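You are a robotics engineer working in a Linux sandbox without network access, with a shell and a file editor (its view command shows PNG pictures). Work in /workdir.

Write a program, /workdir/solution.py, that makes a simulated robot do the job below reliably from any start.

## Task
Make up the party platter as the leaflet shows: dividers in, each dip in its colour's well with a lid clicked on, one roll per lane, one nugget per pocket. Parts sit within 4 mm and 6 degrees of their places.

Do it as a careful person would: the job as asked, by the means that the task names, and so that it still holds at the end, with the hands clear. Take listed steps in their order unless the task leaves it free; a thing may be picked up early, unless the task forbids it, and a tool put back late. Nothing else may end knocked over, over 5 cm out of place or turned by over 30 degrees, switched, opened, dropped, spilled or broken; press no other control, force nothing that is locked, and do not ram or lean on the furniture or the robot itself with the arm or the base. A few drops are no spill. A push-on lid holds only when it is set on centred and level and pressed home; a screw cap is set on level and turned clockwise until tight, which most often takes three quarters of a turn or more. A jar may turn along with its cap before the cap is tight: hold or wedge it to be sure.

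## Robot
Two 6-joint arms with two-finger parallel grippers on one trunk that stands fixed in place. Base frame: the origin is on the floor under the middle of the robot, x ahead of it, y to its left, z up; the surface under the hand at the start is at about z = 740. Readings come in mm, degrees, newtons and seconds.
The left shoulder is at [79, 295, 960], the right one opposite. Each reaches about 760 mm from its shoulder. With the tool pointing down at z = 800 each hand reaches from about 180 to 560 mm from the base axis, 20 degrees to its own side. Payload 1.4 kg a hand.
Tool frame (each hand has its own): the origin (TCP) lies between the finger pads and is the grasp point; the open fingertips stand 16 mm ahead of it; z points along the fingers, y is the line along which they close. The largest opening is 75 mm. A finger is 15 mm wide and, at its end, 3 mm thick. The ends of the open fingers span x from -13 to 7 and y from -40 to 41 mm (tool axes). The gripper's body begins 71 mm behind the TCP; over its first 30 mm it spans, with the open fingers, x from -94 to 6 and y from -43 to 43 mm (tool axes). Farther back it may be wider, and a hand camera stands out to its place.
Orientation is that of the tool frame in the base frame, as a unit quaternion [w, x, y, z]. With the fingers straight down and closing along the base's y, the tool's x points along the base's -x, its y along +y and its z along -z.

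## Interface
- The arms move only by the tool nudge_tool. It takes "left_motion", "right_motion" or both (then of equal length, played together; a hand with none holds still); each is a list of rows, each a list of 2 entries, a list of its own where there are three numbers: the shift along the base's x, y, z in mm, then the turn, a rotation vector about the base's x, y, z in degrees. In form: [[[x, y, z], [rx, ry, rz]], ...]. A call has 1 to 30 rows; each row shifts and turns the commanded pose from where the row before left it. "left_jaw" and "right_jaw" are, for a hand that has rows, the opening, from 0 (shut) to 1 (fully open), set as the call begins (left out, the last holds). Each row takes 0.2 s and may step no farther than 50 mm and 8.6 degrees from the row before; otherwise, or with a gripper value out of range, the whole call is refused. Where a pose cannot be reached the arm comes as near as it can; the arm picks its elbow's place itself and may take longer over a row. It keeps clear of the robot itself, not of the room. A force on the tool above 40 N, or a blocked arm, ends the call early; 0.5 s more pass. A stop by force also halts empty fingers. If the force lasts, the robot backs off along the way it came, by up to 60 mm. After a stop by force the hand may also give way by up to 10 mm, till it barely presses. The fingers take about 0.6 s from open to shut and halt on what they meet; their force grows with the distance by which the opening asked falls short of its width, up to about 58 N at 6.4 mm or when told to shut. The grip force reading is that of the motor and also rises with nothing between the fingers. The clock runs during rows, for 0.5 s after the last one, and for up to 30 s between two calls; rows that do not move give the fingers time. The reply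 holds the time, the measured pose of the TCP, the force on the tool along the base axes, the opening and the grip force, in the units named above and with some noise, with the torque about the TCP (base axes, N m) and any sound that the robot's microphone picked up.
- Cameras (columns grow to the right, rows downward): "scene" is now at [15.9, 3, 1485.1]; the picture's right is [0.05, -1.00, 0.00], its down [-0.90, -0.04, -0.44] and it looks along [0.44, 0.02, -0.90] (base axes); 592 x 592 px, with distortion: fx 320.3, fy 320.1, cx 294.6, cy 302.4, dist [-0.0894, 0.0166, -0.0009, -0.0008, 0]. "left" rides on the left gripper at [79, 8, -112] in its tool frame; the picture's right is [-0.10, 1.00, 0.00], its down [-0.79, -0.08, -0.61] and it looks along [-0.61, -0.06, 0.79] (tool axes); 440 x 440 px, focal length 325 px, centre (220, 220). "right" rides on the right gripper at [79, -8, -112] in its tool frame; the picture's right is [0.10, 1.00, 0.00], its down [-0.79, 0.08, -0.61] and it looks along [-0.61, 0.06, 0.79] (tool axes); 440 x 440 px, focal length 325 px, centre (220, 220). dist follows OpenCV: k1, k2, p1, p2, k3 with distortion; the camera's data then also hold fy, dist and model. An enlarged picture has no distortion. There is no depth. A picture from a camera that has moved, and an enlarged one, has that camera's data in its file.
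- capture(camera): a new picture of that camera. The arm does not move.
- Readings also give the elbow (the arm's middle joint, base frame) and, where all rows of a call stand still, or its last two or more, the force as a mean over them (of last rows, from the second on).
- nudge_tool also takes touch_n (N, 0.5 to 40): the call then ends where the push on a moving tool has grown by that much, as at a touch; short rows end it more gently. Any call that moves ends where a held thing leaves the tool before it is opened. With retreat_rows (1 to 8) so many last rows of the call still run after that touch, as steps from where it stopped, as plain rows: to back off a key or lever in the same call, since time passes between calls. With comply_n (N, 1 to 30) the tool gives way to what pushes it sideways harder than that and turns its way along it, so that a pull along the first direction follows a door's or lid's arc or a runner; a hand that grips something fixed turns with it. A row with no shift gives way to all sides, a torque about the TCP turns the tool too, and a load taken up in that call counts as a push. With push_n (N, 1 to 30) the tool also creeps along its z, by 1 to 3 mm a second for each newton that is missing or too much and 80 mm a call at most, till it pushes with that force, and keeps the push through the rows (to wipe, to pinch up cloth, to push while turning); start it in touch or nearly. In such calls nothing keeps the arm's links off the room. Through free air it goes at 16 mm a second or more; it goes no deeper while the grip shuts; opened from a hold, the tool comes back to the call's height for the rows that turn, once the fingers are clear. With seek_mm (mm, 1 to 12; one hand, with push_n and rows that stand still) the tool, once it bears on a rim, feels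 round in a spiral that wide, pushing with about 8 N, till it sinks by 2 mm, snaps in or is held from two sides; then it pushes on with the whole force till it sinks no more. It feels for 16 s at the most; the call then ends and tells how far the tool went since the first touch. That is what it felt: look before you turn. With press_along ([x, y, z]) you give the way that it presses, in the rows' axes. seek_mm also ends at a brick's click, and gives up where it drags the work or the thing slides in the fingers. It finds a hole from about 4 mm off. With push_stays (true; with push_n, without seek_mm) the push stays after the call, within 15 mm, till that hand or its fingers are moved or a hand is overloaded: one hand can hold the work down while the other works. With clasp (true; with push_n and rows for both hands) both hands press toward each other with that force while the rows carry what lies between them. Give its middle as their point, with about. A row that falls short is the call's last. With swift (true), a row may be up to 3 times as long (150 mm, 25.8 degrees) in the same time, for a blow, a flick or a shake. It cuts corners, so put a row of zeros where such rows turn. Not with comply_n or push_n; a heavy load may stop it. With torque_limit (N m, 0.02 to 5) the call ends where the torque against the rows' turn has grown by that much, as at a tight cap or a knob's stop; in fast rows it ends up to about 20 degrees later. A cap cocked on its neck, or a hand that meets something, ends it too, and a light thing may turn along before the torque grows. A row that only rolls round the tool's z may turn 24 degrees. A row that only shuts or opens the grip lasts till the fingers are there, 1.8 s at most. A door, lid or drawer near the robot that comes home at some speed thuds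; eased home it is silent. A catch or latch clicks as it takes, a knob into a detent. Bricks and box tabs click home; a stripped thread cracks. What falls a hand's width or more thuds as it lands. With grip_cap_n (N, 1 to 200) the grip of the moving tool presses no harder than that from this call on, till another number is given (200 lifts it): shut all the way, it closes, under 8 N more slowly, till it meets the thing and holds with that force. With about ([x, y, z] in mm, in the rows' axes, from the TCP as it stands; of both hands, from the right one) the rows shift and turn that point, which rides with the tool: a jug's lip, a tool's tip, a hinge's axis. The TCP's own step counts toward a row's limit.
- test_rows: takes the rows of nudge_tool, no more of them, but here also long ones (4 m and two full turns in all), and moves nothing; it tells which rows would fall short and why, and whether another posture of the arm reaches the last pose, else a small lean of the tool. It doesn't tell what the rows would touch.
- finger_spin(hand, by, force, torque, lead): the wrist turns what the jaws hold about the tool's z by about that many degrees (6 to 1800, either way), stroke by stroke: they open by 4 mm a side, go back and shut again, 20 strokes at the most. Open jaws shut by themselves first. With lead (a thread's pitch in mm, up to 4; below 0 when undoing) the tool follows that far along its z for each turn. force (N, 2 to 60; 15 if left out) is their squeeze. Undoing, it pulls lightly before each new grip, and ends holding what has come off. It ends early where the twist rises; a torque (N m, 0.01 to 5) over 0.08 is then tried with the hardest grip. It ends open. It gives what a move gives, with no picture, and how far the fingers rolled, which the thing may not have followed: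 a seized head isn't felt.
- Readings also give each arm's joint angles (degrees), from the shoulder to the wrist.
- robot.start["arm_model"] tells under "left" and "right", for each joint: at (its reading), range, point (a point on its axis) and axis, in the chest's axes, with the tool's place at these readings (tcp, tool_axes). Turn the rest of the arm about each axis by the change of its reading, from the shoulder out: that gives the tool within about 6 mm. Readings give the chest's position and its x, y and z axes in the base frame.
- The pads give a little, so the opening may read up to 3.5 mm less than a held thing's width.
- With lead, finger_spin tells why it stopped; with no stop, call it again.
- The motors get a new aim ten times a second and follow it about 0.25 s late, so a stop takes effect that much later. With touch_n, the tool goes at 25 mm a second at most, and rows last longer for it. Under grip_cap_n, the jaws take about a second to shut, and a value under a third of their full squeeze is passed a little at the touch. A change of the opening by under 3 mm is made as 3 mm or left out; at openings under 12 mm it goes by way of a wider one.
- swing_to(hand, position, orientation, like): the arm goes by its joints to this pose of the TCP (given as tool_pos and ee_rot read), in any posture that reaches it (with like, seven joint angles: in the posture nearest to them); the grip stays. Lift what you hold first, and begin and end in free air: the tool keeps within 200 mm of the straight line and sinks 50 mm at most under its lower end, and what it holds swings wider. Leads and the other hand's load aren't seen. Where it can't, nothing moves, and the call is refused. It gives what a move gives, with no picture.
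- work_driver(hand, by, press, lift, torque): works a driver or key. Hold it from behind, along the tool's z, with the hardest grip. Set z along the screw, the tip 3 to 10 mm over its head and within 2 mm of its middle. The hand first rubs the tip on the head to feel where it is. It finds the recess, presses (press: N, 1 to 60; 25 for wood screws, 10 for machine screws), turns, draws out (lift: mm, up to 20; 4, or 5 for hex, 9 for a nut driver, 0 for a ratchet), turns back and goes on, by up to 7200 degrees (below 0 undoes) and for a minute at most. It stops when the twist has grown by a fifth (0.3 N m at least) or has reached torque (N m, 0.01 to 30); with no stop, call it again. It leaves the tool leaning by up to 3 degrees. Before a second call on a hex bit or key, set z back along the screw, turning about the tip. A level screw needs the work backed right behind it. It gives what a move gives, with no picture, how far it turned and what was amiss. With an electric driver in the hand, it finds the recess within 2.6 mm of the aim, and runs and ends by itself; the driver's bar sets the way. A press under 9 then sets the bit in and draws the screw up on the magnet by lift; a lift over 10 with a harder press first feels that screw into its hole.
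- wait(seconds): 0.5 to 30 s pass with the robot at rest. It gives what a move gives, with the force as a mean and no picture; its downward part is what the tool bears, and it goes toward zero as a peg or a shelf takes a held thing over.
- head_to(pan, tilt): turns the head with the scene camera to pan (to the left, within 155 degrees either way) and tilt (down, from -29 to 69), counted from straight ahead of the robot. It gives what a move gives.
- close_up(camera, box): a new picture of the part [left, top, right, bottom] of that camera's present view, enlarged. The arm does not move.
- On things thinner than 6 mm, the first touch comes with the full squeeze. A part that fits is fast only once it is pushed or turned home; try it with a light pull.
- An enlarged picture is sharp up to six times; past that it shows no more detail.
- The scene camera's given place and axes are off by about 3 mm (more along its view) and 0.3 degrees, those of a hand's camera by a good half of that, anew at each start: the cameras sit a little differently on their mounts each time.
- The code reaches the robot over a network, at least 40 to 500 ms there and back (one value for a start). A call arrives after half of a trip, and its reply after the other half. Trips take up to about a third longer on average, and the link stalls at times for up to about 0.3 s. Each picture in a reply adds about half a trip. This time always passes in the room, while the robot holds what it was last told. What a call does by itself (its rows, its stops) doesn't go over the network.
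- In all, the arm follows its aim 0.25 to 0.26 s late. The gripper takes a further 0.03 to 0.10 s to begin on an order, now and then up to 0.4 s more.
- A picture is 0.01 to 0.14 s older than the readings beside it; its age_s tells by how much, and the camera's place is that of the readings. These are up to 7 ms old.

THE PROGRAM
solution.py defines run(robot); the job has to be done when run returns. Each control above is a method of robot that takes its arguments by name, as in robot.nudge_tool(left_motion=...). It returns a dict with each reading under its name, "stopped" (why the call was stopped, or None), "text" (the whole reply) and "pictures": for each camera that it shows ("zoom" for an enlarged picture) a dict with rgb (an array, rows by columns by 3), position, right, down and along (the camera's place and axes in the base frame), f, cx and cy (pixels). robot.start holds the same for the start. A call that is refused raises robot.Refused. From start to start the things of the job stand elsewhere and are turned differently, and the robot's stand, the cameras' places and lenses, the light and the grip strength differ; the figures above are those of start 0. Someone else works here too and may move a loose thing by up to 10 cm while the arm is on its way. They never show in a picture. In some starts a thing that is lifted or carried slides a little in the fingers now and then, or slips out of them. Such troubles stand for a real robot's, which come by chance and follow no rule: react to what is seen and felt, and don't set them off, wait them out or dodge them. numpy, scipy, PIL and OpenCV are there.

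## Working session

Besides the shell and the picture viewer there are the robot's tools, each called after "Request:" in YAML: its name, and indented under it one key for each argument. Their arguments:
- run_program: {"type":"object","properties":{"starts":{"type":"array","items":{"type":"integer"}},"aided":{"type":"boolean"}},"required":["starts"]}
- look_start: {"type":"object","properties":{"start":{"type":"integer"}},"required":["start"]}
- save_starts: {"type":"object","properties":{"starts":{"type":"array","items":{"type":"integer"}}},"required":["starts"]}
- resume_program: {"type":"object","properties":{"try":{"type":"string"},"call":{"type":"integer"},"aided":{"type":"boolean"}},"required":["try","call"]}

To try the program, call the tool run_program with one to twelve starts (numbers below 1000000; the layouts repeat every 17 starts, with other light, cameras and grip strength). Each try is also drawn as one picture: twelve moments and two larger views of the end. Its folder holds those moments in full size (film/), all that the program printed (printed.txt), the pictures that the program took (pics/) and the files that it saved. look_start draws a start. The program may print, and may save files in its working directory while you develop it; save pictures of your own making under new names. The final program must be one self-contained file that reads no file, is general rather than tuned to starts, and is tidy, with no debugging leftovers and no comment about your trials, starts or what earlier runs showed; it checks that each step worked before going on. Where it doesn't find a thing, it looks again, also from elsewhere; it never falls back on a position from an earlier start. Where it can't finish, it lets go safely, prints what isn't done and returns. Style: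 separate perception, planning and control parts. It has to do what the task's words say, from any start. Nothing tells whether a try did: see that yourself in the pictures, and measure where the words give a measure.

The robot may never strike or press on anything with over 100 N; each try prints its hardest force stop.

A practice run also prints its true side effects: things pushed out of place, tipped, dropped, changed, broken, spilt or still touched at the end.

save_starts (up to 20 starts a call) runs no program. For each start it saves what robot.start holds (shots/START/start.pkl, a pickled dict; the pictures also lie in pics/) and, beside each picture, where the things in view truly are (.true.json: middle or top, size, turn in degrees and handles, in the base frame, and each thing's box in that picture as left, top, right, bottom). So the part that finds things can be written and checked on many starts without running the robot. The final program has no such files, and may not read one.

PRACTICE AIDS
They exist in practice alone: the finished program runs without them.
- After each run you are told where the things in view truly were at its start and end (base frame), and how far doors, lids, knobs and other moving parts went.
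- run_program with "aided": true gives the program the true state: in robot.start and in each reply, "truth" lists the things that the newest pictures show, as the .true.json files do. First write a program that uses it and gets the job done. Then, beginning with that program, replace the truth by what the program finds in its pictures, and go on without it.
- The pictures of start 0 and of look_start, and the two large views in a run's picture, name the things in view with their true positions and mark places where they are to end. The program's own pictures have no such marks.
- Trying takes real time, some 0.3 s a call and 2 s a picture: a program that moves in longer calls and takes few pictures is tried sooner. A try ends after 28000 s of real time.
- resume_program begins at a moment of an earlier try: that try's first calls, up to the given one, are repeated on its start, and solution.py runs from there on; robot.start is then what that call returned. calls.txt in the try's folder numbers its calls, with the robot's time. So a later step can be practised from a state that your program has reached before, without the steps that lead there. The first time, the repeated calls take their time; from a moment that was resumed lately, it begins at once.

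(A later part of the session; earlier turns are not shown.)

```bash
cd /workdir && cat src/85_* src/90_*
```

```text
# ======================================================================================
# Control: taking, putting and pressing
# ======================================================================================

PARKED = np.array([-42.0, -8, 97, 72, 90, 0])


@dataclass
class Load:
    """A part in a hand."""
    move: Move
    held: np.ndarray           # the part in the tool's frame
    origin: np.ndarray         # where it was taken from
    gap: float
    goal: np.ndarray           # in the frame of the platter, if it lies on that
    attempts: int = 0


class Hands:
    """Carries out single moves, one arm at a time, and checks each against the cameras and the readings."""
    SETTLE = 6                 # rows that it takes a hand to stand quite still

    def __init__(self, arms, table, cameras):
        self.arms, self.table, self.cameras = arms, table, cameras
        self.load = None

    # ---- through free air

    def outline(self, arm, gap):
        """Points of a hand and of what it holds, in the tool's frame."""
        points = hand_points(gap, gap)
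        if self.load and self.load.move.hand == arm.hand:
            half = self.load.move.part.kind.half
            points = np.vstack([points, apply(self.load.held, surface(-half, half, 20))])
        return points

    def rise(self, arm):
        """Lifts a hand clear of the table; an arm that is nearly straight also draws it in."""
        tool = arm.pose
        lowest = apply(tool, self.outline(arm, arm.gap))[:, 2].min()
        if lowest < CARRY_HEIGHT - 12:
            inward = unit((shoulder(arm.hand) - tool[:3, 3]) * [1, 1, 0])
            lines = [arm.line_to(shifted(hovering(tool, lowest), inward * pull)) for pull in (0, 15, 40)]
            arm.follow(next((line for line in lines if line[:, 2].min() > min(JOINT_LOW[2], arm.joints[2] - 1)), lines[-1]), 7)

    def go(self, arm, q, gap=None):
        self.rise(arm)
        room = Room(self.table, without=self.load.move.part if self.load else None)
        widest = max(arm.gap, gap or 0)
        for stops in ([q], [PARKED * [0.3, 1, 1, 1, 1, 1], q]):
            legs = [route(arm.model, room, start, end, self.outline(arm, widest), widest)
                    for start, end in zip([arm.joints, *stops], stops)]
            if all(leg is not None for leg in legs):
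                return arm.follow(np.vstack(legs), 25 if self.load else 35, gap, self.SETTLE)
        raise Setback(f"the {arm.hand} arm finds no free way")

    def park(self, arm):
        if abs(arm.joints - PARKED).max() > 4:
            self.go(arm, PARKED)

    def travel(self, arm, tool, gap=None):
        for other in self.arms.values():
            if other is not arm:
                self.park(other)
        q = arm.model.joints(tool)
        if np.isnan(q).any():
            raise Setback(f"the {arm.hand} arm does not reach")
        self.go(arm, q, gap)

    def look_at(self, arm, target, yaw, tilt=0.0, distance=280.0):
        """A view of a point from the hand's camera, if the arm finds a pose for it."""
        tool = lookout(arm.model, Room(self.table), target, yaw, tilt, distance)
        if tool is not None:
            self.travel(arm, tool, FULL_GAP)
            return self.cameras.capture(arm.hand)

    # ---- taking

    def approach(self, move):
        """Brings the hand over a part and looks at it and its neighbours; tells whether it lies as thought."""
        arm, part, before = self.arms[move.hand], move.part, move.part.pose
        self.travel(arm, hovering(part.pose @ move.grip, part.corners[:, 2].min()), move.pick_gap)
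        view = self.cameras.capture(arm.hand)
        if self.table.on_platter(part.pose):
            self.table.sight(view)
        fit = self.table.locate(part, [view], 9)
        if not convincing(part.kind, fit, 0.2):
            raise Setback(f"the {part.kind.name} is not where it was")
        part.pose = fit.pose
        doubtful = self.table.review([view], self.table.around(part, 110))
        if doubtful and self.table.review([self.cameras.close_up(part.centre + block([130, 130, 0]))], doubtful):
            raise Setback(f"something near the {part.kind.name} has been moved")
        return norm(difference(part.pose, before)[3:]) < 25

    def take(self, move):
        arm, part, kind = self.arms[move.hand], move.part, move.part.kind
        tool, tips = part.pose @ move.grip, [[0, 0, FINGER_TIP]]
        above = hovering(tool, part.corners[:, 2].min())
        if abs(arm.gap - move.pick_gap) > 2:
            arm.set_gap(move.pick_gap)
        entry = part.corners[:, 2].max() - apply(tool, tips)[0, 2]
        if not arm.come_down(tool, way_out(tool), entry, tips, min((move.pick_gap - move.width) / 2 - 1, 2)):
            raise Setback(f"the fingers do not get down beside the {kind.name}")
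        arm.set_gap(move.width - kind.give if kind.give else 0, kind.grip_force)
        if not max(move.width - 8, 1.2) < arm.gap < move.width + 3:
            arm.set_gap(move.pick_gap)
            raise Setback(f"the fingers missed the {kind.name}")
        planned = inverse(move.grip)
        slid = difference(inverse(arm.pose) @ part.pose, planned) * [1, 0, 1, 0, 1, 0]
        goal = inverse(self.table.platter) @ move.goal if self.table.on_platter(move.goal) else None
        self.load = Load(move, changed(planned, slid), arm.pose @ changed(planned, slid), arm.gap, goal)
        arm.glide(shifted(arm.pose, (above - tool)[:3, 3]))

    def weigh_up_load(self, views):
        """Measures how the load lies in the hand; tells whether it is still there."""
        load, part, arm = self.load, self.load.move.part, self.arms[self.load.move.hand]
        tool = views[0].pose @ inverse(arm.model.mount)
        part.pose, kind = tool @ load.held, part.kind
        axes = np.kron(np.eye(2), tool[:3, :3])
        shape = squashed(kind, load.held[1, :3], load.move.width - arm.gap) if kind.give else kind
        fit = fit_part(shape, [(view, self.table.hiding(view, part)) for view in views], part.pose,
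                       axes @ IN_HAND[kind] @ axes.T, reach=7)
        if convincing(kind, fit, 0.3):
            part.pose = fit.pose
        load.held = inverse(arm.pose) @ part.pose
        return arm.gap > max(load.gap - 8, 1.2) and (convincing(kind, fit, 0.3) or not kind.give)

    # ---- putting

    def look_before_putting(self, on_platter):
        part, arm = self.load.move.part, self.arms[self.load.move.hand]
        part.pose = arm.pose @ self.load.held
        views = [self.cameras.capture(arm.hand)]
        if on_platter:
            seen = self.table.sight(views[0])
            if not seen or part.kind is DIVIDER:
                views.append(self.cameras.platter())
                if not self.table.sight(views[1]) and not seen:
                    raise Setback("the platter is not where it was")
        if not self.weigh_up_load(views):
            raise Setback(f"the {part.kind.name} slipped out")

    def put(self, goal):
        """Sets the load down at a pose and draws the hand back."""
        load, part, arm = self.load, self.load.move.part, self.arms[self.load.move.hand]
        kind, relative = part.kind, inverse(self.table.platter) @ goal
        on_platter, foot = self.table.on_platter(goal), goal[2, 3] - part.kind.half[2]
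        self.travel(arm, hovering(goal @ inverse(load.held), foot))
        for _ in range(4):
            self.look_before_putting(on_platter)
            goal = self.table.platter @ relative if on_platter else goal
            tool = goal @ inverse(load.held)
            ends = apply(load.held, [(x * kind.half[0] * (not kind.round), 0, 0) for x in (-1, 1)])
            if not arm.come_down(tool, way_out(tool), kind.entry, ends, 0.9 if kind is DIVIDER else 1.3) and kind is DIVIDER:
                arm.feel_in()
            self.table.calibration.loosen_platter(0.25, 0.06)
            if arm.above(tool) < arm.JAMMED + 3 * kind.food:
                break
            arm.glide(hovering(tool, foot), rest=self.SETTLE)
        else:
            raise Setback(f"the {kind.name} does not go in")
        part.pose = arm.pose @ load.held
        arm.set_gap(max(load.move.release_gap, arm.gap + 6))
        self.load = None
        arm.glide(shifted(arm.pose, (hovering(tool, foot) - tool)[:3, 3]), rest=self.SETTLE)

    def check_put(self, move):
        """Sees where a part has come to rest."""
        arm, part, table = self.arms[move.hand], move.part, self.table
        views = [self.cameras.capture(arm.hand)] + [self.cameras.platter() for _ in range(part.kind is DIVIDER)]
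        views = [view for view in views if not table.on_platter(part.pose) or table.sight(view)]
        fit = table.locate(part, views)
        if not convincing(part.kind, fit, 0.2):
            raise Setback(f"the {part.kind.name} is not where it was put")
        part.pose = fit.pose

    def press(self, lid, hand, tool):
        """Presses a lid home with shut fingertips; tells whether it clicked."""
        arm, above = self.arms[hand], hovering(tool, lid.centre[2])
        self.travel(arm, above, 0)
        arm.heard = ""
        arm.come_down(shifted(tool, UP), UP, 2, [[0, 0, FINGER_TIP]], 2)
        for force in (12, 22, 30):
            if not arm.heard:
                arm.push_down(force)
        arm.glide(above)
        self.table.calibration.loosen_platter(0.25, 0.06)
        return "snap" in arm.heard or "click" in arm.heard

    def check_load(self):
        """Forgets a load that is no longer in the hand."""
        if self.load and not self.weigh_up_load([self.cameras.capture(self.load.move.hand)]):
            self.table.forget([self.load.move.part])
            self.load = None


# ======================================================================================
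# The job
# ======================================================================================

class Job:
    ALLOWED, AIMED_FOR = (4.0, 6.0), (2.6, 4.0)     # mm and degrees off a place
    TRIES_PER_PLACE = 6

    def __init__(self, robot):
        self.calibration = Calibration()
        self.table = Table(self.calibration)
        self.arms = {hand: Arm(robot, hand, self.calibration) for hand in SIDE}
        self.cameras = Cameras(robot, self.arms, self.table)
        self.hands = Hands(self.arms, self.table, self.cameras)
        self.setbacks = 0

    # ---- looking

    def find_platter(self):
        """Gives a close view of the platter, after searching the whole table for it if need be."""
        view = self.cameras.platter()
        if self.table.sight(view):
            return view
        old = self.table.platter
        self.calibration.loosen_platter(10, 3, search_platter(self.cameras.overview()))
        self.table.carry_along(old)
        view = self.cameras.platter()
        if not self.table.sight(view):
            raise Setback("the platter is not to be seen")
        return view

    def survey(self):
        """Brings the knowledge of the table up to date, from the scene camera."""
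        table = self.table
        for arm in self.arms.values():
            self.hands.park(arm)
        held = self.hands.load and self.hands.load.move.part
        if held:
            held.pose = self.arms[self.hands.load.move.hand].pose @ self.hands.load.held
        views = [self.find_platter(), *self.cameras.sides()]
        table.forget(table.review(views, [part for part in table.parts if part is not held]))
        for kind in table.missing():
            table.search(kind, views)
        return views

    def search_closely(self, views):
        """Looks for missing parts with the hands' cameras, first where the scene camera sees least."""
        table = self.table
        spots = [(x, board[1, 3] + y) for x in (195, 640, 420) for y in (70, -70) for board in table.boards]
        for x, y in spots + [(x, table.platter[1, 3]) for x in (195, 400)]:
            left = y > table.platter[1, 3]
            if any(kind.food == left for kind in table.missing()) or table.missing() and x == 420:
                arm = self.arms["left" if left else "right"]
                view = self.hands.look_at(arm, np.array([x, y, TABLE + 15]), 0, -30 if x < 300 else 0)
                views += [view] * bool(view)
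                for kind in table.missing():
                    table.search(kind, views[-1:])
        for kind in table.missing():
            table.search(kind, views, leniency=0.3)

    def calibrate(self, arm):
        """Learns an arm's errors from views of the platter; they count only if it stayed in place."""
        for _ in range(3):
            before = copy.deepcopy(vars(self.calibration))
            centre = self.table.platter[:3, 3] + UP * 10
            bearing = np.arctan2(*(centre - shoulder(arm.hand))[1::-1]) / DEG
            views = (self.hands.look_at(arm, centre, bearing + yaw * SIDE[arm.hand], tilt, distance)
                     for yaw, tilt, distance in ((0, 0, 300), (55, 10, 250), (-50, 0, 300), (-10, -20, 300)))
            sights = sum(bool(view) and self.table.sight(view) for view in views)
            self.hands.park(arm)
            if self.table.sight(self.cameras.platter()) and sights >= 3:
                return
            vars(self.calibration).update(before)
            self.survey()
        raise Setback(f"the {arm.hand} camera does not find the platter")

    def get_ready(self):
        table = self.table
        for arm in self.arms.values():
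            arm.follow(np.linspace(arm.joints, PARKED, 12)[1:], 35, FULL_GAP)
        overview = self.cameras.overview()
        self.calibration.loosen_platter(10, 3, search_platter(overview))
        table.read_ring_colours(self.find_platter())
        table.boards, table.leaflet = search_boards(overview, table.platter), search_leaflet(overview, table.platter)
        for arm in self.arms.values():
            self.calibrate(arm)
        self.search_closely(self.survey())
        table.clips = [divider.pose for divider in table.parts_of(DIVIDER)]

    # ---- doing

    def in_place(self, place, limits):
        part = self.table.occupant(place)
        return bool(part) and self.table.suits(part, place) and all(np.less(self.table.miss(part, place), limits))

    def seated(self, place):
        return self.in_place(place, self.AIMED_FOR if place.tries < 3 else self.ALLOWED)

    def done(self, place):
        return place.clicked if place.kind is LID else self.seated(place)

    def open_places(self, kind):
        places = self.table.places_of(kind)
        if kind is LID:
            places = [place for place, well in zip(places, self.table.places_of(CUP)) if self.in_place(well, self.ALLOWED)]
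        return [place for place in places if not self.done(place) and place.tries < self.TRIES_PER_PLACE]

    def advance(self, places):
        """Does one thing toward filling some places; tells whether there was any."""
        place, planner = places[0], Planner(self.table, self.setbacks)
        if place.kind is LID and self.seated(place):
            place.tries += 1
            lid = self.table.occupant(place)
            place.clicked = self.hands.press(lid, *planner.press(lid))
            return True
        move = planner.next_move([place for place in places if not self.seated(place)])
        if move:
            if self.hands.approach(move) and Planner(self.table).still_possible(move):
                self.hands.take(move)
                (move.place or place).tries += bool(move.place)
                self.hands.put(move.goal)
                self.hands.check_put(move)
        return bool(move)

    def recover(self, setback):
        print("Trying anew:", setback)
        self.setbacks += 1
        self.hands.check_load()
        views = self.survey()
        if self.hands.load:
            self.unload(self.hands.load)
        else:
            self.search_closely(views)

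    def unload(self, load):
        """Takes a load on to its place if it can still get there, or else back."""
        move = load.move
        goal = move.goal if load.goal is None else self.table.platter @ load.goal
        load.attempts += 1
        if load.attempts < 3 and Planner(self.table).still_reachable(move, goal):
            self.hands.put(goal)
        else:
            self.hands.put(load.origin)
        self.hands.check_put(move)

    def do_step(self, kind):
        self.setbacks, setback = 0, None
        for _ in range(5 * kind.count + 6):
            try:
                if setback:
                    self.recover(setback)
                places, setback = self.open_places(kind), None
                if not places or not self.advance(places):
                    return
            except Setback as error:
                setback = error

    def work(self):
        self.get_ready()
        for _ in range(3):
            for kind, _ in LEAFLET_STEPS:
                self.do_step(kind)
            self.search_closely(self.survey())
            if not any(self.open_places(kind) for kind, _ in LEAFLET_STEPS):
                break

    def report(self):
        undone = [place for place in self.table.places
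                  if not (self.done(place) or place.kind is not LID and self.in_place(place, self.ALLOWED))]
        for place in undone:
            print(f"Not done: {place.kind.name} {self.table.places_of(place.kind).index(place) + 1}")
        if not undone:
            print("The platter is made up.")


def run(robot):
    job = Job(robot)
    try:
        job.work()
    except Setback as setback:
        print("Giving up:", setback)
    job.report()
```

```bash
cd /workdir && cat src/40_* src/50_* src/55_*
```

```text
# ======================================================================================
# Perception: pictures and edge fitting
# ======================================================================================

def stated_pose(picture):
    axes = np.column_stack([picture[k] for k in ("right", "down", "along")])
    return frame(picture["position"], rot(rotvec(axes)))


def sample(image, uv):
    uv = (uv - 0.5).astype(np.float32)
    return cv2.remap(image, uv[..., 0], uv[..., 1], cv2.INTER_LINEAR, borderMode=cv2.BORDER_REPLICATE)


def fill(mask, uv, value=1):
    cv2.fillPoly(mask, [np.round((np.clip(uv, -1e5, 1e5) - 0.5) * 4).astype(np.int32)], value, shift=2)


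class View:
    """A picture, where its camera stood, and which of its pixels the robot itself covers."""

    def __init__(self, picture, pose, camera):
        self.camera, self.pose, self.stated = camera, pose, stated_pose(picture)
        self.rgb = np.asarray(picture["rgb"])[..., :3].astype(np.float32)
        self.focal = np.array([picture["f"], picture.get("fy", picture["f"])])
        self.centre = np.array([picture["cx"], picture["cy"]])
        self.distortion = picture.get("dist")
        self.covered = np.zeros(self.rgb.shape[:2], np.uint8)
        self.layers = {}

    @property
    def eye(self):
        return self.pose[:3, 3]

    def local(self, points):
        return (np.asarray(points, float) - self.eye) @ self.pose[:3, :3]

    def project(self, points):
        X = self.local(points)
        xy = X[..., :2] / np.maximum(X[..., 2:], 1.0)
        if self.distortion is not None:
            k1, k2, p1, p2 = self.distortion[:4]
            x, y = xy[..., 0], xy[..., 1]
            r = x * x + y * y
            g = 1 + k1 * r + k2 * r * r
            xy = np.stack([x * g + 2 * p1 * x * y + p2 * (r + 2 * x * x),
                           y * g + p1 * (r + 2 * y * y) + 2 * p2 * x * y], -1)
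        return xy * self.focal + self.centre

    def scale(self, point):
        """Pixels per mm at a point."""
        return self.focal[0] / max(self.local(point)[2], 1.0)

    def clear(self, uv, covered=None):
        """Which pixels lie inside the picture and are not covered."""
        covered = self.covered if covered is None else covered
        size = np.array(covered.shape[::-1])
        at = np.clip(uv, 0, size - 1).astype(int)
        return ((uv > 2) & (uv < size - 2)).all(-1) & (covered[at[..., 1], at[..., 0]] == 0)

    def layer(self, make):
        if make not in self.layers:
            self.layers[make] = make(self).astype(np.float32)
        return self.layers[make]

    def cover(self, mask, points, margin=1.0):
        """Marks in a mask what a convex body hides."""
        near, depth = 20.0, self.local(points)[:, 2:]
        ahead = depth[:, 0] > near
        if ahead.any():
            a, b, da, db = points[ahead, None], points[None, ~ahead], depth[ahead, None], depth[None, ~ahead]
            points = np.vstack([points[ahead], (a + (b - a) * (da - near) / (da - db)).reshape(-1, 3)])
            hull = cv2.convexHull(np.clip(self.project(points), -1e4, 1e4).astype(np.float32))[:, 0]
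            fill(mask, hull)
            width = int(np.clip(2 * margin * self.scale(points.mean(0)), 1, 60))
            cv2.polylines(mask, [hull.astype(np.int32)], True, 1, width)

    def cover_hand(self, tool, gap):
        for side in (-1, 1):
            finger = (FINGER_OUTLINE + [0, gap / 2, 0]) * [1, side, 1]
            fill(self.covered, self.project(apply(tool, finger)))
        body = [(6, -70, -66), (6, 70, -66), (20, 70, -110), (20, -70, -110)]
        fill(self.covered, self.project(apply(tool, body)))
        self.covered = cv2.dilate(self.covered, np.ones((7, 7)))

    def cover_arm(self, hand, q):
        points, tool = chain(hand, q)
        points = np.vstack([shoulder(hand) - UP * 60, points])
        for link, radius in zip(zip(points, points[1:]), (42, 42, 42, 48)):
            self.cover(self.covered, np.vstack([end + block([radius] * 3) for end in link]))
        for low, high in (((-94, -62, -170), (10, 62, -50)), ((-45, -52, -50), (10, 52, 16)),
                          ((0, -22, -145), (105, 22, -110))):
            self.cover(self.covered, apply(tool, box(low, high)))

    def flatten(self, image, grid, covered=None):
        """The image as it would look from straight above, and where that is known."""
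        uv = self.project(grid)
        seen = self.clear(uv, covered) & (self.local(grid)[..., 2] > 20)
        return sample(image, uv), seen


def ground_grid(low, high, z, step):
    x, y = np.meshgrid(np.arange(low[0], high[0], step), np.arange(low[1], high[1], step), indexing="ij")
    return np.stack([x, y, np.full_like(x, z, dtype=float)], -1)


def smooth(image, sigma):
    return cv2.GaussianBlur(image.astype(np.float32), (0, 0), sigma)


def outside_box(points, half, rounding=0.0):
    """The distance from the outline of a rounded rectangle, below zero inside."""
    d = abs(points[..., :2]) - half[:2] + rounding
    return np.linalg.norm(np.maximum(d, 0), axis=-1) + np.minimum(d.max(-1), 0) - rounding


def search_shape(view, image, grid, bands, size, yaws, count=1, apart=0, covered=None):
    """Slides a shape over a top view of the image; gives the best places as (score, pose).

    bands(points) tells which points lie in the shape's bright band and which in its dark one.
    """
    top, seen = view.flatten(image, grid, covered)
    step = grid[1, 0, 0] - grid[0, 0, 0]
    y, x, width, length = cv2.boundingRect(seen.astype(np.uint8))
    if not width:
        return []
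    top, seen, grid = (a[x:x + length, y:y + width].astype(np.float32) for a in (top, seen, grid))
    size = np.ceil(size / step) * step
    around = ground_grid((-size, -size), (size + 0.1, size + 0.1), 0, step)

    def mean(band):
        kernel = (band / band.sum()).astype(np.float32)
        total, share = (cv2.filter2D(a, -1, kernel, borderType=cv2.BORDER_CONSTANT) for a in (top * seen, seen))
        return total / np.maximum(share, 0.05), share

    scores = []
    for yaw in yaws:
        (bright, share), (dark, dark_share) = map(mean, bands(around @ rz(yaw)))
        scores.append((bright - dark) * ramp(np.minimum(share, dark_share + 0.2), 0.4, 0.9) ** 0.5)
    score, turn, found = np.max(scores, 0), np.argmax(scores, 0), []
    for _ in range(count):
        at = np.unravel_index(score.argmax(), score.shape)
        found.append((float(score[at]), frame(grid[at], rz(yaws[turn[at]]))))
        score[np.linalg.norm(grid - grid[at], axis=-1) < apart] = -1
    return found


@dataclass
class Edges:
    """Points of a model at which a layer of the picture falls off, or shows a bright stripe."""
    points: np.ndarray
    outward: np.ndarray        # across the edge, at right angles to the line of sight
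    layer: object
    least: float               # the weakest step that counts
    half_width: float = 0.0    # of a stripe, in pixels
    weight: float = 1.0
    farther: float = 1.0       # how many times farther than others they are looked for


def across(view, points, tangents, outward):
    m = unit(np.cross(tangents, points - view.eye))
    return m * np.sign((m * outward).sum(-1, keepdims=True))


def silhouette(view, points, spacing):
    """Evenly spread points on the outline of a convex body, and the directions out of it."""
    uv = view.project(points).astype(np.float32)
    ring = points[cv2.convexHull(uv, returnPoints=False)[:, 0]]
    ring = np.vstack([ring, ring[:1]])
    run = np.r_[0, np.cumsum(np.linalg.norm(np.diff(view.project(ring), axis=0), axis=1))]
    step = spacing * view.scale(points.mean(0))

    def at(s):
        return np.column_stack([np.interp(s % run[-1], run, ring[:, k]) for k in range(3)])

    s = np.linspace(0, run[-1], max(int(run[-1] / step), 8), endpoint=False)
    found = at(s)
    return found, across(view, found, at(s + step / 2) - at(s - step / 2), found - points.mean(0))


def find_edges(view, edges, reach, covered=None):
    """Looks across each edge. Gives its offset in mm, whether it is in view and whether it was found."""
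    uv = view.project(edges.points)
    normal = unit(edges.outward @ view.pose[:3, :2])
    tangent = normal[:, ::-1] * [1, -1]
    pixels = ((view.project(edges.points + edges.outward) - uv) * normal).sum(1)
    span = max(reach * float(np.median(pixels)), 1.5)
    offsets = np.linspace(-span, span, min(2 * int(span * 3) + 1, 81))
    image = view.layer(edges.layer)

    def line(at):
        return sum(sample(image, uv[:, None] + normal[:, None] * at[..., None] + tangent[:, None] * k)
                   for k in (-1.5, 0, 1.5)) / 3

    def fall(at):
        at = np.broadcast_to(at, (len(uv), len(offsets)))
        return line(at - 0.8) - line(at + 0.8)

    width = np.reshape(edges.half_width, (-1, 1))
    step = np.minimum(fall(offsets + width), -fall(offsets - width)) if width.any() else fall(offsets)
    best = (step * (1 - 0.4 * (offsets / span) ** 2)).argmax(1)
    inner = best.clip(1, len(offsets) - 2)
    a, b, c = (step[np.arange(len(uv)), inner + k] for k in (-1, 0, 1))
    offset = offsets[inner] + (offsets[1] - offsets[0]) * np.clip((a - c) / np.minimum(a - 2 * b + c, -1e-6) / 2, -1, 1)
    visible = view.clear(uv, covered) & (view.local(edges.points)[:, 2] > 20)
    found = visible & (best == inner) & (b > edges.least) & view.clear(uv + normal * offset[:, None], covered)
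    return offset / np.maximum(pixels, 1e-3), visible, found


@dataclass
class Fit:
    pose: np.ndarray
    information: np.ndarray    # what the edges alone tell of the pose
    matched: int
    visible: int

    @property
    def share(self):
        return self.matched / max(self.visible, 1)


def fit_pose(edges_at, expected, doubt, reaches, noise, start=None, swell=1e-3):
    """Moves a model until its edges lie on those of the pictures.

    edges_at(pose) lists (view, edges, covered). doubt is the covariance of the expected pose,
    reaches tell how far to look in each round, noise is the scatter of one edge point, and swell
    is by how much the whole outline may be wider or narrower than the model's.
    """
    pose = expected if start is None else start
    prior = np.diag(np.full(7, swell ** -2.0))
    prior[:6, :6] = np.linalg.inv(doubt)
    fit = Fit(pose, np.zeros((6, 6)), 0, 0)
    for reach in reaches:
        rows, offsets, weights, visible = [np.zeros((0, 7))], [np.zeros(0)], [np.zeros((0, 2))], 0
        for view, edges, covered in edges_at(pose):
            if len(edges.points):
                offset, shown, found = find_edges(view, edges, reach * edges.farther, covered)
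                m = edges.outward[found]
                rows.append(np.c_[m, np.cross(edges.points[found] - pose[:3, 3], m) * DEG, np.ones(len(m))])
                offsets.append(offset[found])
                weights.append(np.tile([edges.weight, edges.farther], (len(m), 1)))
                visible += int(shown.sum())
        J, offset, (weight, farther) = np.vstack(rows), np.concatenate(offsets), np.vstack(weights).T
        away, change = np.r_[difference(expected, pose), 0], np.zeros(7)
        for width in np.geomspace(max(reach, noise), max(reach / 5, noise), 6):
            w = weight / (1 + ((offset - J @ change) / (width * farther)) ** 2) ** 2 / noise ** 2
            information = J.T @ (J * w[:, None])
            change = np.linalg.solve(information + prior, J.T @ (w * offset) + prior @ away)
        pose = changed(pose, change[:6])
        fit = Fit(pose, information[:6, :6], int((abs(offset - J @ change) < 1.5 * noise).sum()), visible)
    return fit


def spread(shift, turn):
    return np.diag(np.r_[np.broadcast_to(shift, 3), np.broadcast_to(turn, 3)] ** 2.0)


# ======================================================================================
# Perception: the platter, and the calibration of arms and cameras on it
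# ======================================================================================

def redness_of_light(view):
    """The red channel, in which all three wells' rings stand out from the black platter."""
    return smooth(view.rgb[..., 0], 0.7)


def darkness(view):
    return -smooth(view.rgb.max(2), 0.7)


def colourfulness(view):
    rgb = smooth(view.rgb, 0.8)
    return (rgb.max(2) - rgb.min(2)) / (rgb.max(2) + 25)


def platter_lines():
    """Points, outward directions and half widths of the rings, the rim and the low walls."""
    ring = circle(36)
    rings = [(np.r_[well, RING_TOP] + ring * radius, ring * side)
             for well in WELLS for radius, side in ((RING_OUTER, 1), (RING_INNER, -1))]

    def line(a, b, z, count, outward):
        return np.linspace(np.r_[a, z], np.r_[b, z], count), np.tile(outward, (count, 1))

    (hx, hy), (px, py) = PLATTER_HALF, POCKET_HALF
    rim = [line((s * hx, 15 - hy), (s * hx, hy - 15), RIM_TOP, 31, (s, 0, 0)) for s in (-1, 1)]
    rim += [line((15 - hx, s * hy), (hx - 15, s * hy), RIM_TOP, 23, (0, s, 0)) for s in (-1, 1)]
    walls = [line((k * LANE_PITCH, RIB_SPAN[0] + 6), (k * LANE_PITCH, RIB_SPAN[1] - 6), RIB_TOP, 10, (1, 0, 0))
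             for k in range(-2, 3)]
    for (x, y), s in itertools.product(POCKETS, (-1, 1)):
        walls.append(line((x + s * px, y - 18), (x + s * px, y + 18), RIB_TOP, 5, (1, 0, 0)))
        walls += [line((x + s * 15, y + t * py), (x + s * 26, y + t * py), RIB_TOP, 2, (0, 1, 0)) for t in (-1, 1)]
    return [tuple(np.vstack(part).astype(float) for part in zip(*group)) for group in (rings, rim, walls)]


PLATTER_LINES = platter_lines()


def platter_edges(view, pose, covered, walls):
    found = []
    for group, (points, outward) in zip(("rings", "rim", "walls"), PLATTER_LINES):
        points, outward = apply(pose, points), outward @ pose[:3, :3].T
        m = across(view, points, np.cross(pose[:3, 2], outward), outward)
        if group == "rings":
            found.append(Edges(points, m, redness_of_light, 6))
        elif group == "rim":
            against_ground = ((view.eye - points) * outward).sum(1) < -10
            found.append(Edges(points[against_ground], m[against_ground], darkness, 8))
        elif walls:
            width = 1.6 * (m * outward).sum(1) * view.focal[0] / np.maximum(view.local(points)[:, 2], 20)
            found.append(Edges(points, m, redness_of_light, 3, width))
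    return [(view, edges, covered) for edges in found]


def fit_platter(view, expected, doubt, covered=None, start=None, wide=False):
    if wide:
        start = fit_pose(lambda T: platter_edges(view, T, covered, False), expected, doubt, (7, 7, 4), 1.0, start).pose
    return fit_pose(lambda T: platter_edges(view, T, covered, True), expected, doubt, (3, 2, 1.2), 0.5, start)


def align_rings(view, expected):
    """Slides and turns the three rings over the picture; for a camera that is not yet calibrated."""
    colour = smooth(np.clip((view.layer(colourfulness) - 0.25) * 5, 0, 1), 2.5) * (view.covered == 0)
    ring = circle(16)
    bands = [(view.project(apply(expected, np.vstack([np.r_[well, RING_TOP - 2] + ring * radius for well in WELLS]))),
              weight) for radius, weight in ((28, 1.0), (12, -0.6), (44, -0.6))]
    middle = bands[0][0].mean(0)
    slides = ground_grid((-66, -66), (67, 67), 0, 3)[..., :2].reshape(-1, 1, 2)
    best = []
    for angle, zoom in itertools.product(range(-9, 10, 3), (0.92, 1, 1.08)):
        M = rz(angle)[:2, :2] * zoom
        score = sum(weight * sample(colour, (uv - middle) @ M.T + middle + slides).sum(1) for uv, weight in bands)
        best.append((score.max(), angle, zoom, *slides[score.argmax(), 0]))
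    _, angle, zoom, *slide = max(best)
    depth = view.local(expected[:3, 3])[2]
    here = view.local(expected[:3, 3]) + np.r_[np.array(slide) * depth / view.focal, 0]
    return frame(apply(view.pose, here / zoom), rot(unit(expected[:3, 3] - view.eye) * angle) @ expected[:3, :3])


def search_platter(view):
    """The pose of the dark tray in a picture of the whole table."""
    def bands(points):
        outside = outside_box(points, PLATTER_HALF)
        return (outside > 2) & (outside < 12), (outside < 0) & (outside > -14)

    grid = ground_grid((100, -500), (850, 500), TABLE + RIM_TOP - 4, 2.5)
    light = np.log(10 - view.layer(darkness))
    (_, pose), = search_shape(view, light, grid, bands, 230, np.arange(-50, 50, 2.0))
    return shifted(pose, UP * (4 - RIM_TOP))


class Calibration:
    """A Kalman filter over the scene camera's error, both arms' errors and the platter's pose.

    Every sight of the platter narrows them down.
    """
    SLICES = {"scene": slice(0, 6), "left": slice(6, 18), "right": slice(18, 30), "platter": slice(30, 33)}
    UNMODELLED = {"scene": spread(0.1, 0.01), "left": spread(0.6, 0.16), "right": spread(0.6, 0.16)}

    def __init__(self):
        self.state = np.zeros(33)
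        self.covariance = np.diag(np.array([3.0] * 3 + [0.25] * 3 + ArmModel.DOUBT * 2 + [1.0] * 3) ** 2)

    def arm(self, hand, state=None):
        return ArmModel(hand, (self.state if state is None else state)[self.SLICES[hand]])

    def camera(self, name, stated, state=None):
        """Where a camera truly is, given its pose as stated."""
        if name == "scene":
            return changed(stated, (self.state if state is None else state)[:6])
        arm = self.arm(name, state)
        return arm.true_pose(stated @ inverse(camera_mount(name))) @ arm.mount

    def platter(self, state=None):
        x, y, yaw = (self.state if state is None else state)[30:]
        return frame((x, y, TABLE), rz(yaw))

    def loosen_platter(self, shift, turn, pose=None):
        if pose is not None:
            self.state[30:] = pose[0, 3], pose[1, 3], heading(pose)
        self.covariance[30:, 30:] += np.diag([shift ** 2, shift ** 2, turn ** 2])

    def linearised(self, view, relative, state):
        def miss(x):
            return difference(self.camera(view.camera, view.stated, x) @ relative, self.platter(x))

        here, H = miss(state), np.zeros((6, 33))
        for k in np.r_[self.SLICES[view.camera], self.SLICES["platter"]]:
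            H[:, k] = (here - miss(state + 0.05 * np.eye(33)[k])) / 0.05
        A = lever(self.platter(state)[:3, 3] - view.eye)
        return here, H, A @ self.UNMODELLED[view.camera] @ A.T

    def doubt(self, view):
        """The covariance of the platter's pose as this view should show it."""
        _, H, unmodelled = self.linearised(view, inverse(view.pose) @ self.platter(), self.state)
        return H @ self.covariance @ H.T + unmodelled

    def update(self, view, expected, doubt, fit):
        """Takes in a fit that was drawn toward `expected`; moves the view's camera to suit."""
        information = fit.information + np.eye(6) * 1e-4
        pull = np.linalg.solve(information, np.linalg.solve(doubt, difference(fit.pose, expected)))
        relative = inverse(view.pose) @ changed(fit.pose, pull)
        state = self.state
        for _ in range(3):
            miss, H, unmodelled = self.linearised(view, relative, state)
            S = H @ self.covariance @ H.T + unmodelled + np.linalg.inv(information)
            gain = self.covariance @ H.T @ np.linalg.inv(S)
            state = self.state + gain @ (miss + H @ (state - self.state))
        self.state, self.covariance = state, self.covariance - gain @ S @ gain.T
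        self.covariance = (self.covariance + self.covariance.T) / 2
        view.pose = self.platter() @ inverse(fit.pose) @ view.pose


# ======================================================================================
# Perception: the parts, the boards and the leaflet
# ======================================================================================

def hue(view):
    return wrap(cv2.cvtColor(smooth(view.rgb, 0.8), cv2.COLOR_RGB2HSV)[..., 0] - 20) + 20


def golden(view):
    return ramp(view.layer(hue), 14, 20) * ramp(view.layer(hue), 43, 38)


def crust(view):
    return ramp(view.layer(colourfulness), 0.36, 0.48) * golden(view)


def sauce(view):
    return ramp(view.layer(colourfulness), 0.32, 0.46) * (1 - golden(view)) * (view.layer(hue) < 75)


def browning(view):
    rgb = smooth(view.rgb, 0.8)
    return (rgb[..., 0] - rgb[..., 2]) / (rgb.max(2) + 12)


def greenness(view):
    rgb = smooth(view.rgb, 0.7)
    return rgb[..., 1] - np.maximum(rgb[..., 0], rgb[..., 2])


def bright_green(view):
    """Brightest on a divider's top edge; its faces are darker, or mirror what is near."""
    return np.maximum(view.layer(greenness), 0) * smooth(view.rgb[..., 1], 0.7) / 150


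def whiteness(view):
    return np.log(smooth(view.rgb.min(2), 0.6) + 20)


def hue_at(view, points):
    """The hue of the colourful ones among some points."""
    uv = view.project(points)[None]
    weight = sample(view.layer(colourfulness), uv)[0] ** 4 * view.clear(uv[0]) + 1e-9
    at = np.clip(uv[0], 0, np.array(view.covered.shape[::-1]) - 1).astype(int)
    return float(np.angle(weight @ np.exp(1j * DEG * view.layer(hue)[at[:, 1], at[:, 0]])) / DEG)


def ring_edges(view, pose, radius, z, side, layer, least):
    ring = circle(60)
    points, outward = apply(pose, ring * radius + UP * z), ring @ pose[:3, :3].T
    return Edges(points, across(view, points, np.cross(pose[:3, 2], outward), outward * side), layer, least)


def divider_edges(view, pose):
    (length, width, height), (along, sideways, _) = DIVIDER.half, pose[:3, :3].T
    ridge = apply(pose, np.linspace((4 - length, 0, height), (length - 4, 0, height), 40))
    m = across(view, ridge, along, sideways)
    stripe = width * (m @ sideways) * view.focal[0] / np.maximum(view.local(ridge)[:, 2], 20)
    ends = apply(pose, [(x, y, height) for x in (-length, length) for y in (-0.5, 0.5)])
    outward = np.repeat([-along, along], 2, 0)
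    return [Edges(ridge, m, bright_green, 2, stripe),
            Edges(ends, across(view, ends, sideways, outward), bright_green, 3, weight=2.0, farther=2.0)]


def part_edges(view, kind, pose):
    if kind is DIVIDER:
        return divider_edges(view, pose)
    if kind is LID:
        return [ring_edges(view, pose, radius, LID.half[2], side, whiteness, 0.03)
                for radius, side in ((LID.half[0], 1), (LID_INNER, -1))]
    if kind is CUP:
        return [ring_edges(view, pose, SAUCE_RADIUS, SAUCE_LEVEL, 1, colourfulness, 0.04)]
    return [Edges(*silhouette(view, apply(pose, kind.hull), 2.0), browning, 0.04)]


# How far a part may lie from where it is expected in the hand, along the tool's axes.
IN_HAND = {DIVIDER: spread([3, 1, 1.5], [1, 2, 1]), CUP: spread([3, 1.5, 1.5], [2, 4, 2]), LID: spread([3, 1.5, 1], [2, 3, 2]),
           ROLL: spread([4, 1.5, 1.5], [2, 4, 3]), NUGGET: spread([4, 2, 1.5], [4, 4, 8])}


def squashed(kind, direction, amount):
    """A soft kind as it looks when it has been squeezed along a direction."""
    across_grip = kind.hull @ direction
    return replace(kind, hull=kind.hull - np.outer(across_grip, direction) * amount / np.ptp(across_grip))


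def fit_part(kind, views, expected, doubt, start=None, reach=5.0):
    """views: pairs of a view and the mask of what hides the part in it."""
    noise = 0.8 if kind.food else 0.45

    def edges_at(pose):
        return [(view, edges, covered) for view, covered in views for edges in part_edges(view, kind, pose)]

    return fit_pose(edges_at, expected, doubt, np.geomspace(reach, 2.5 * noise, 4), noise, start, 0.7 if kind.food else 1e-3)


def table_grid(z, step):
    return ground_grid((130, -680), (860, 680), z, step)


def search_dividers(view, covered):
    grid = table_grid(TABLE + BOARD + DIVIDER.half[2], 2)
    top, seen = view.flatten(view.layer(greenness) / (view.rgb[..., 1] + 25), grid, covered)
    count, labels = cv2.connectedComponents(((top > 0.08) & seen).astype(np.uint8))
    found = []
    for points in (grid[labels == k] for k in range(1, count)):
        if len(points) > 120:
            spreads, axes = np.linalg.eigh(np.cov(points[:, :2].T))
            length = np.sqrt(3 * spreads[1]) / DIVIDER.half[0]
            yaw = wrap(np.arctan2(axes[1, 1], axes[0, 1]) / DEG, 180)
            found.append((min(length, 1 / length), frame(points.mean(0), rz(yaw))))
    return found


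def search_parts(view, kind, covered):
    """Rough poses at which parts of a kind may lie, each with a score up to about one."""
    def bands(points):
        radius = np.linalg.norm(points, axis=-1)
        if kind is LID:
            off = abs(radius - (LID.half[0] + LID_INNER) / 2)
            return off < 1.3, (off > 2.5) & (off < 5)
        outside = radius - SAUCE_RADIUS if kind is CUP else outside_box(points, kind.half, 6 if kind is ROLL else 15)
        return outside < -2, (outside > 3) & (outside < 9)

    if kind is DIVIDER:
        return search_dividers(view, covered)
    image, level, step = {LID: (4 * view.layer(whiteness), LID.half[2], 1), CUP: (1.4 * view.layer(sauce), SAUCE_LEVEL, 2)
                          }.get(kind, (view.layer(crust), 0, 2))
    yaws = [0] if kind.round else np.arange(0, 180, 6 if kind is ROLL else 15)
    grid = table_grid(TABLE + BOARD + kind.half[2] + level, step)
    found = search_shape(view, image, grid, bands, kind.half[0] + 10, yaws, kind.count + 6, 1.7 * kind.half[1], covered)
    return [(score, shifted(pose, -UP * level)) for score, pose in found]
```

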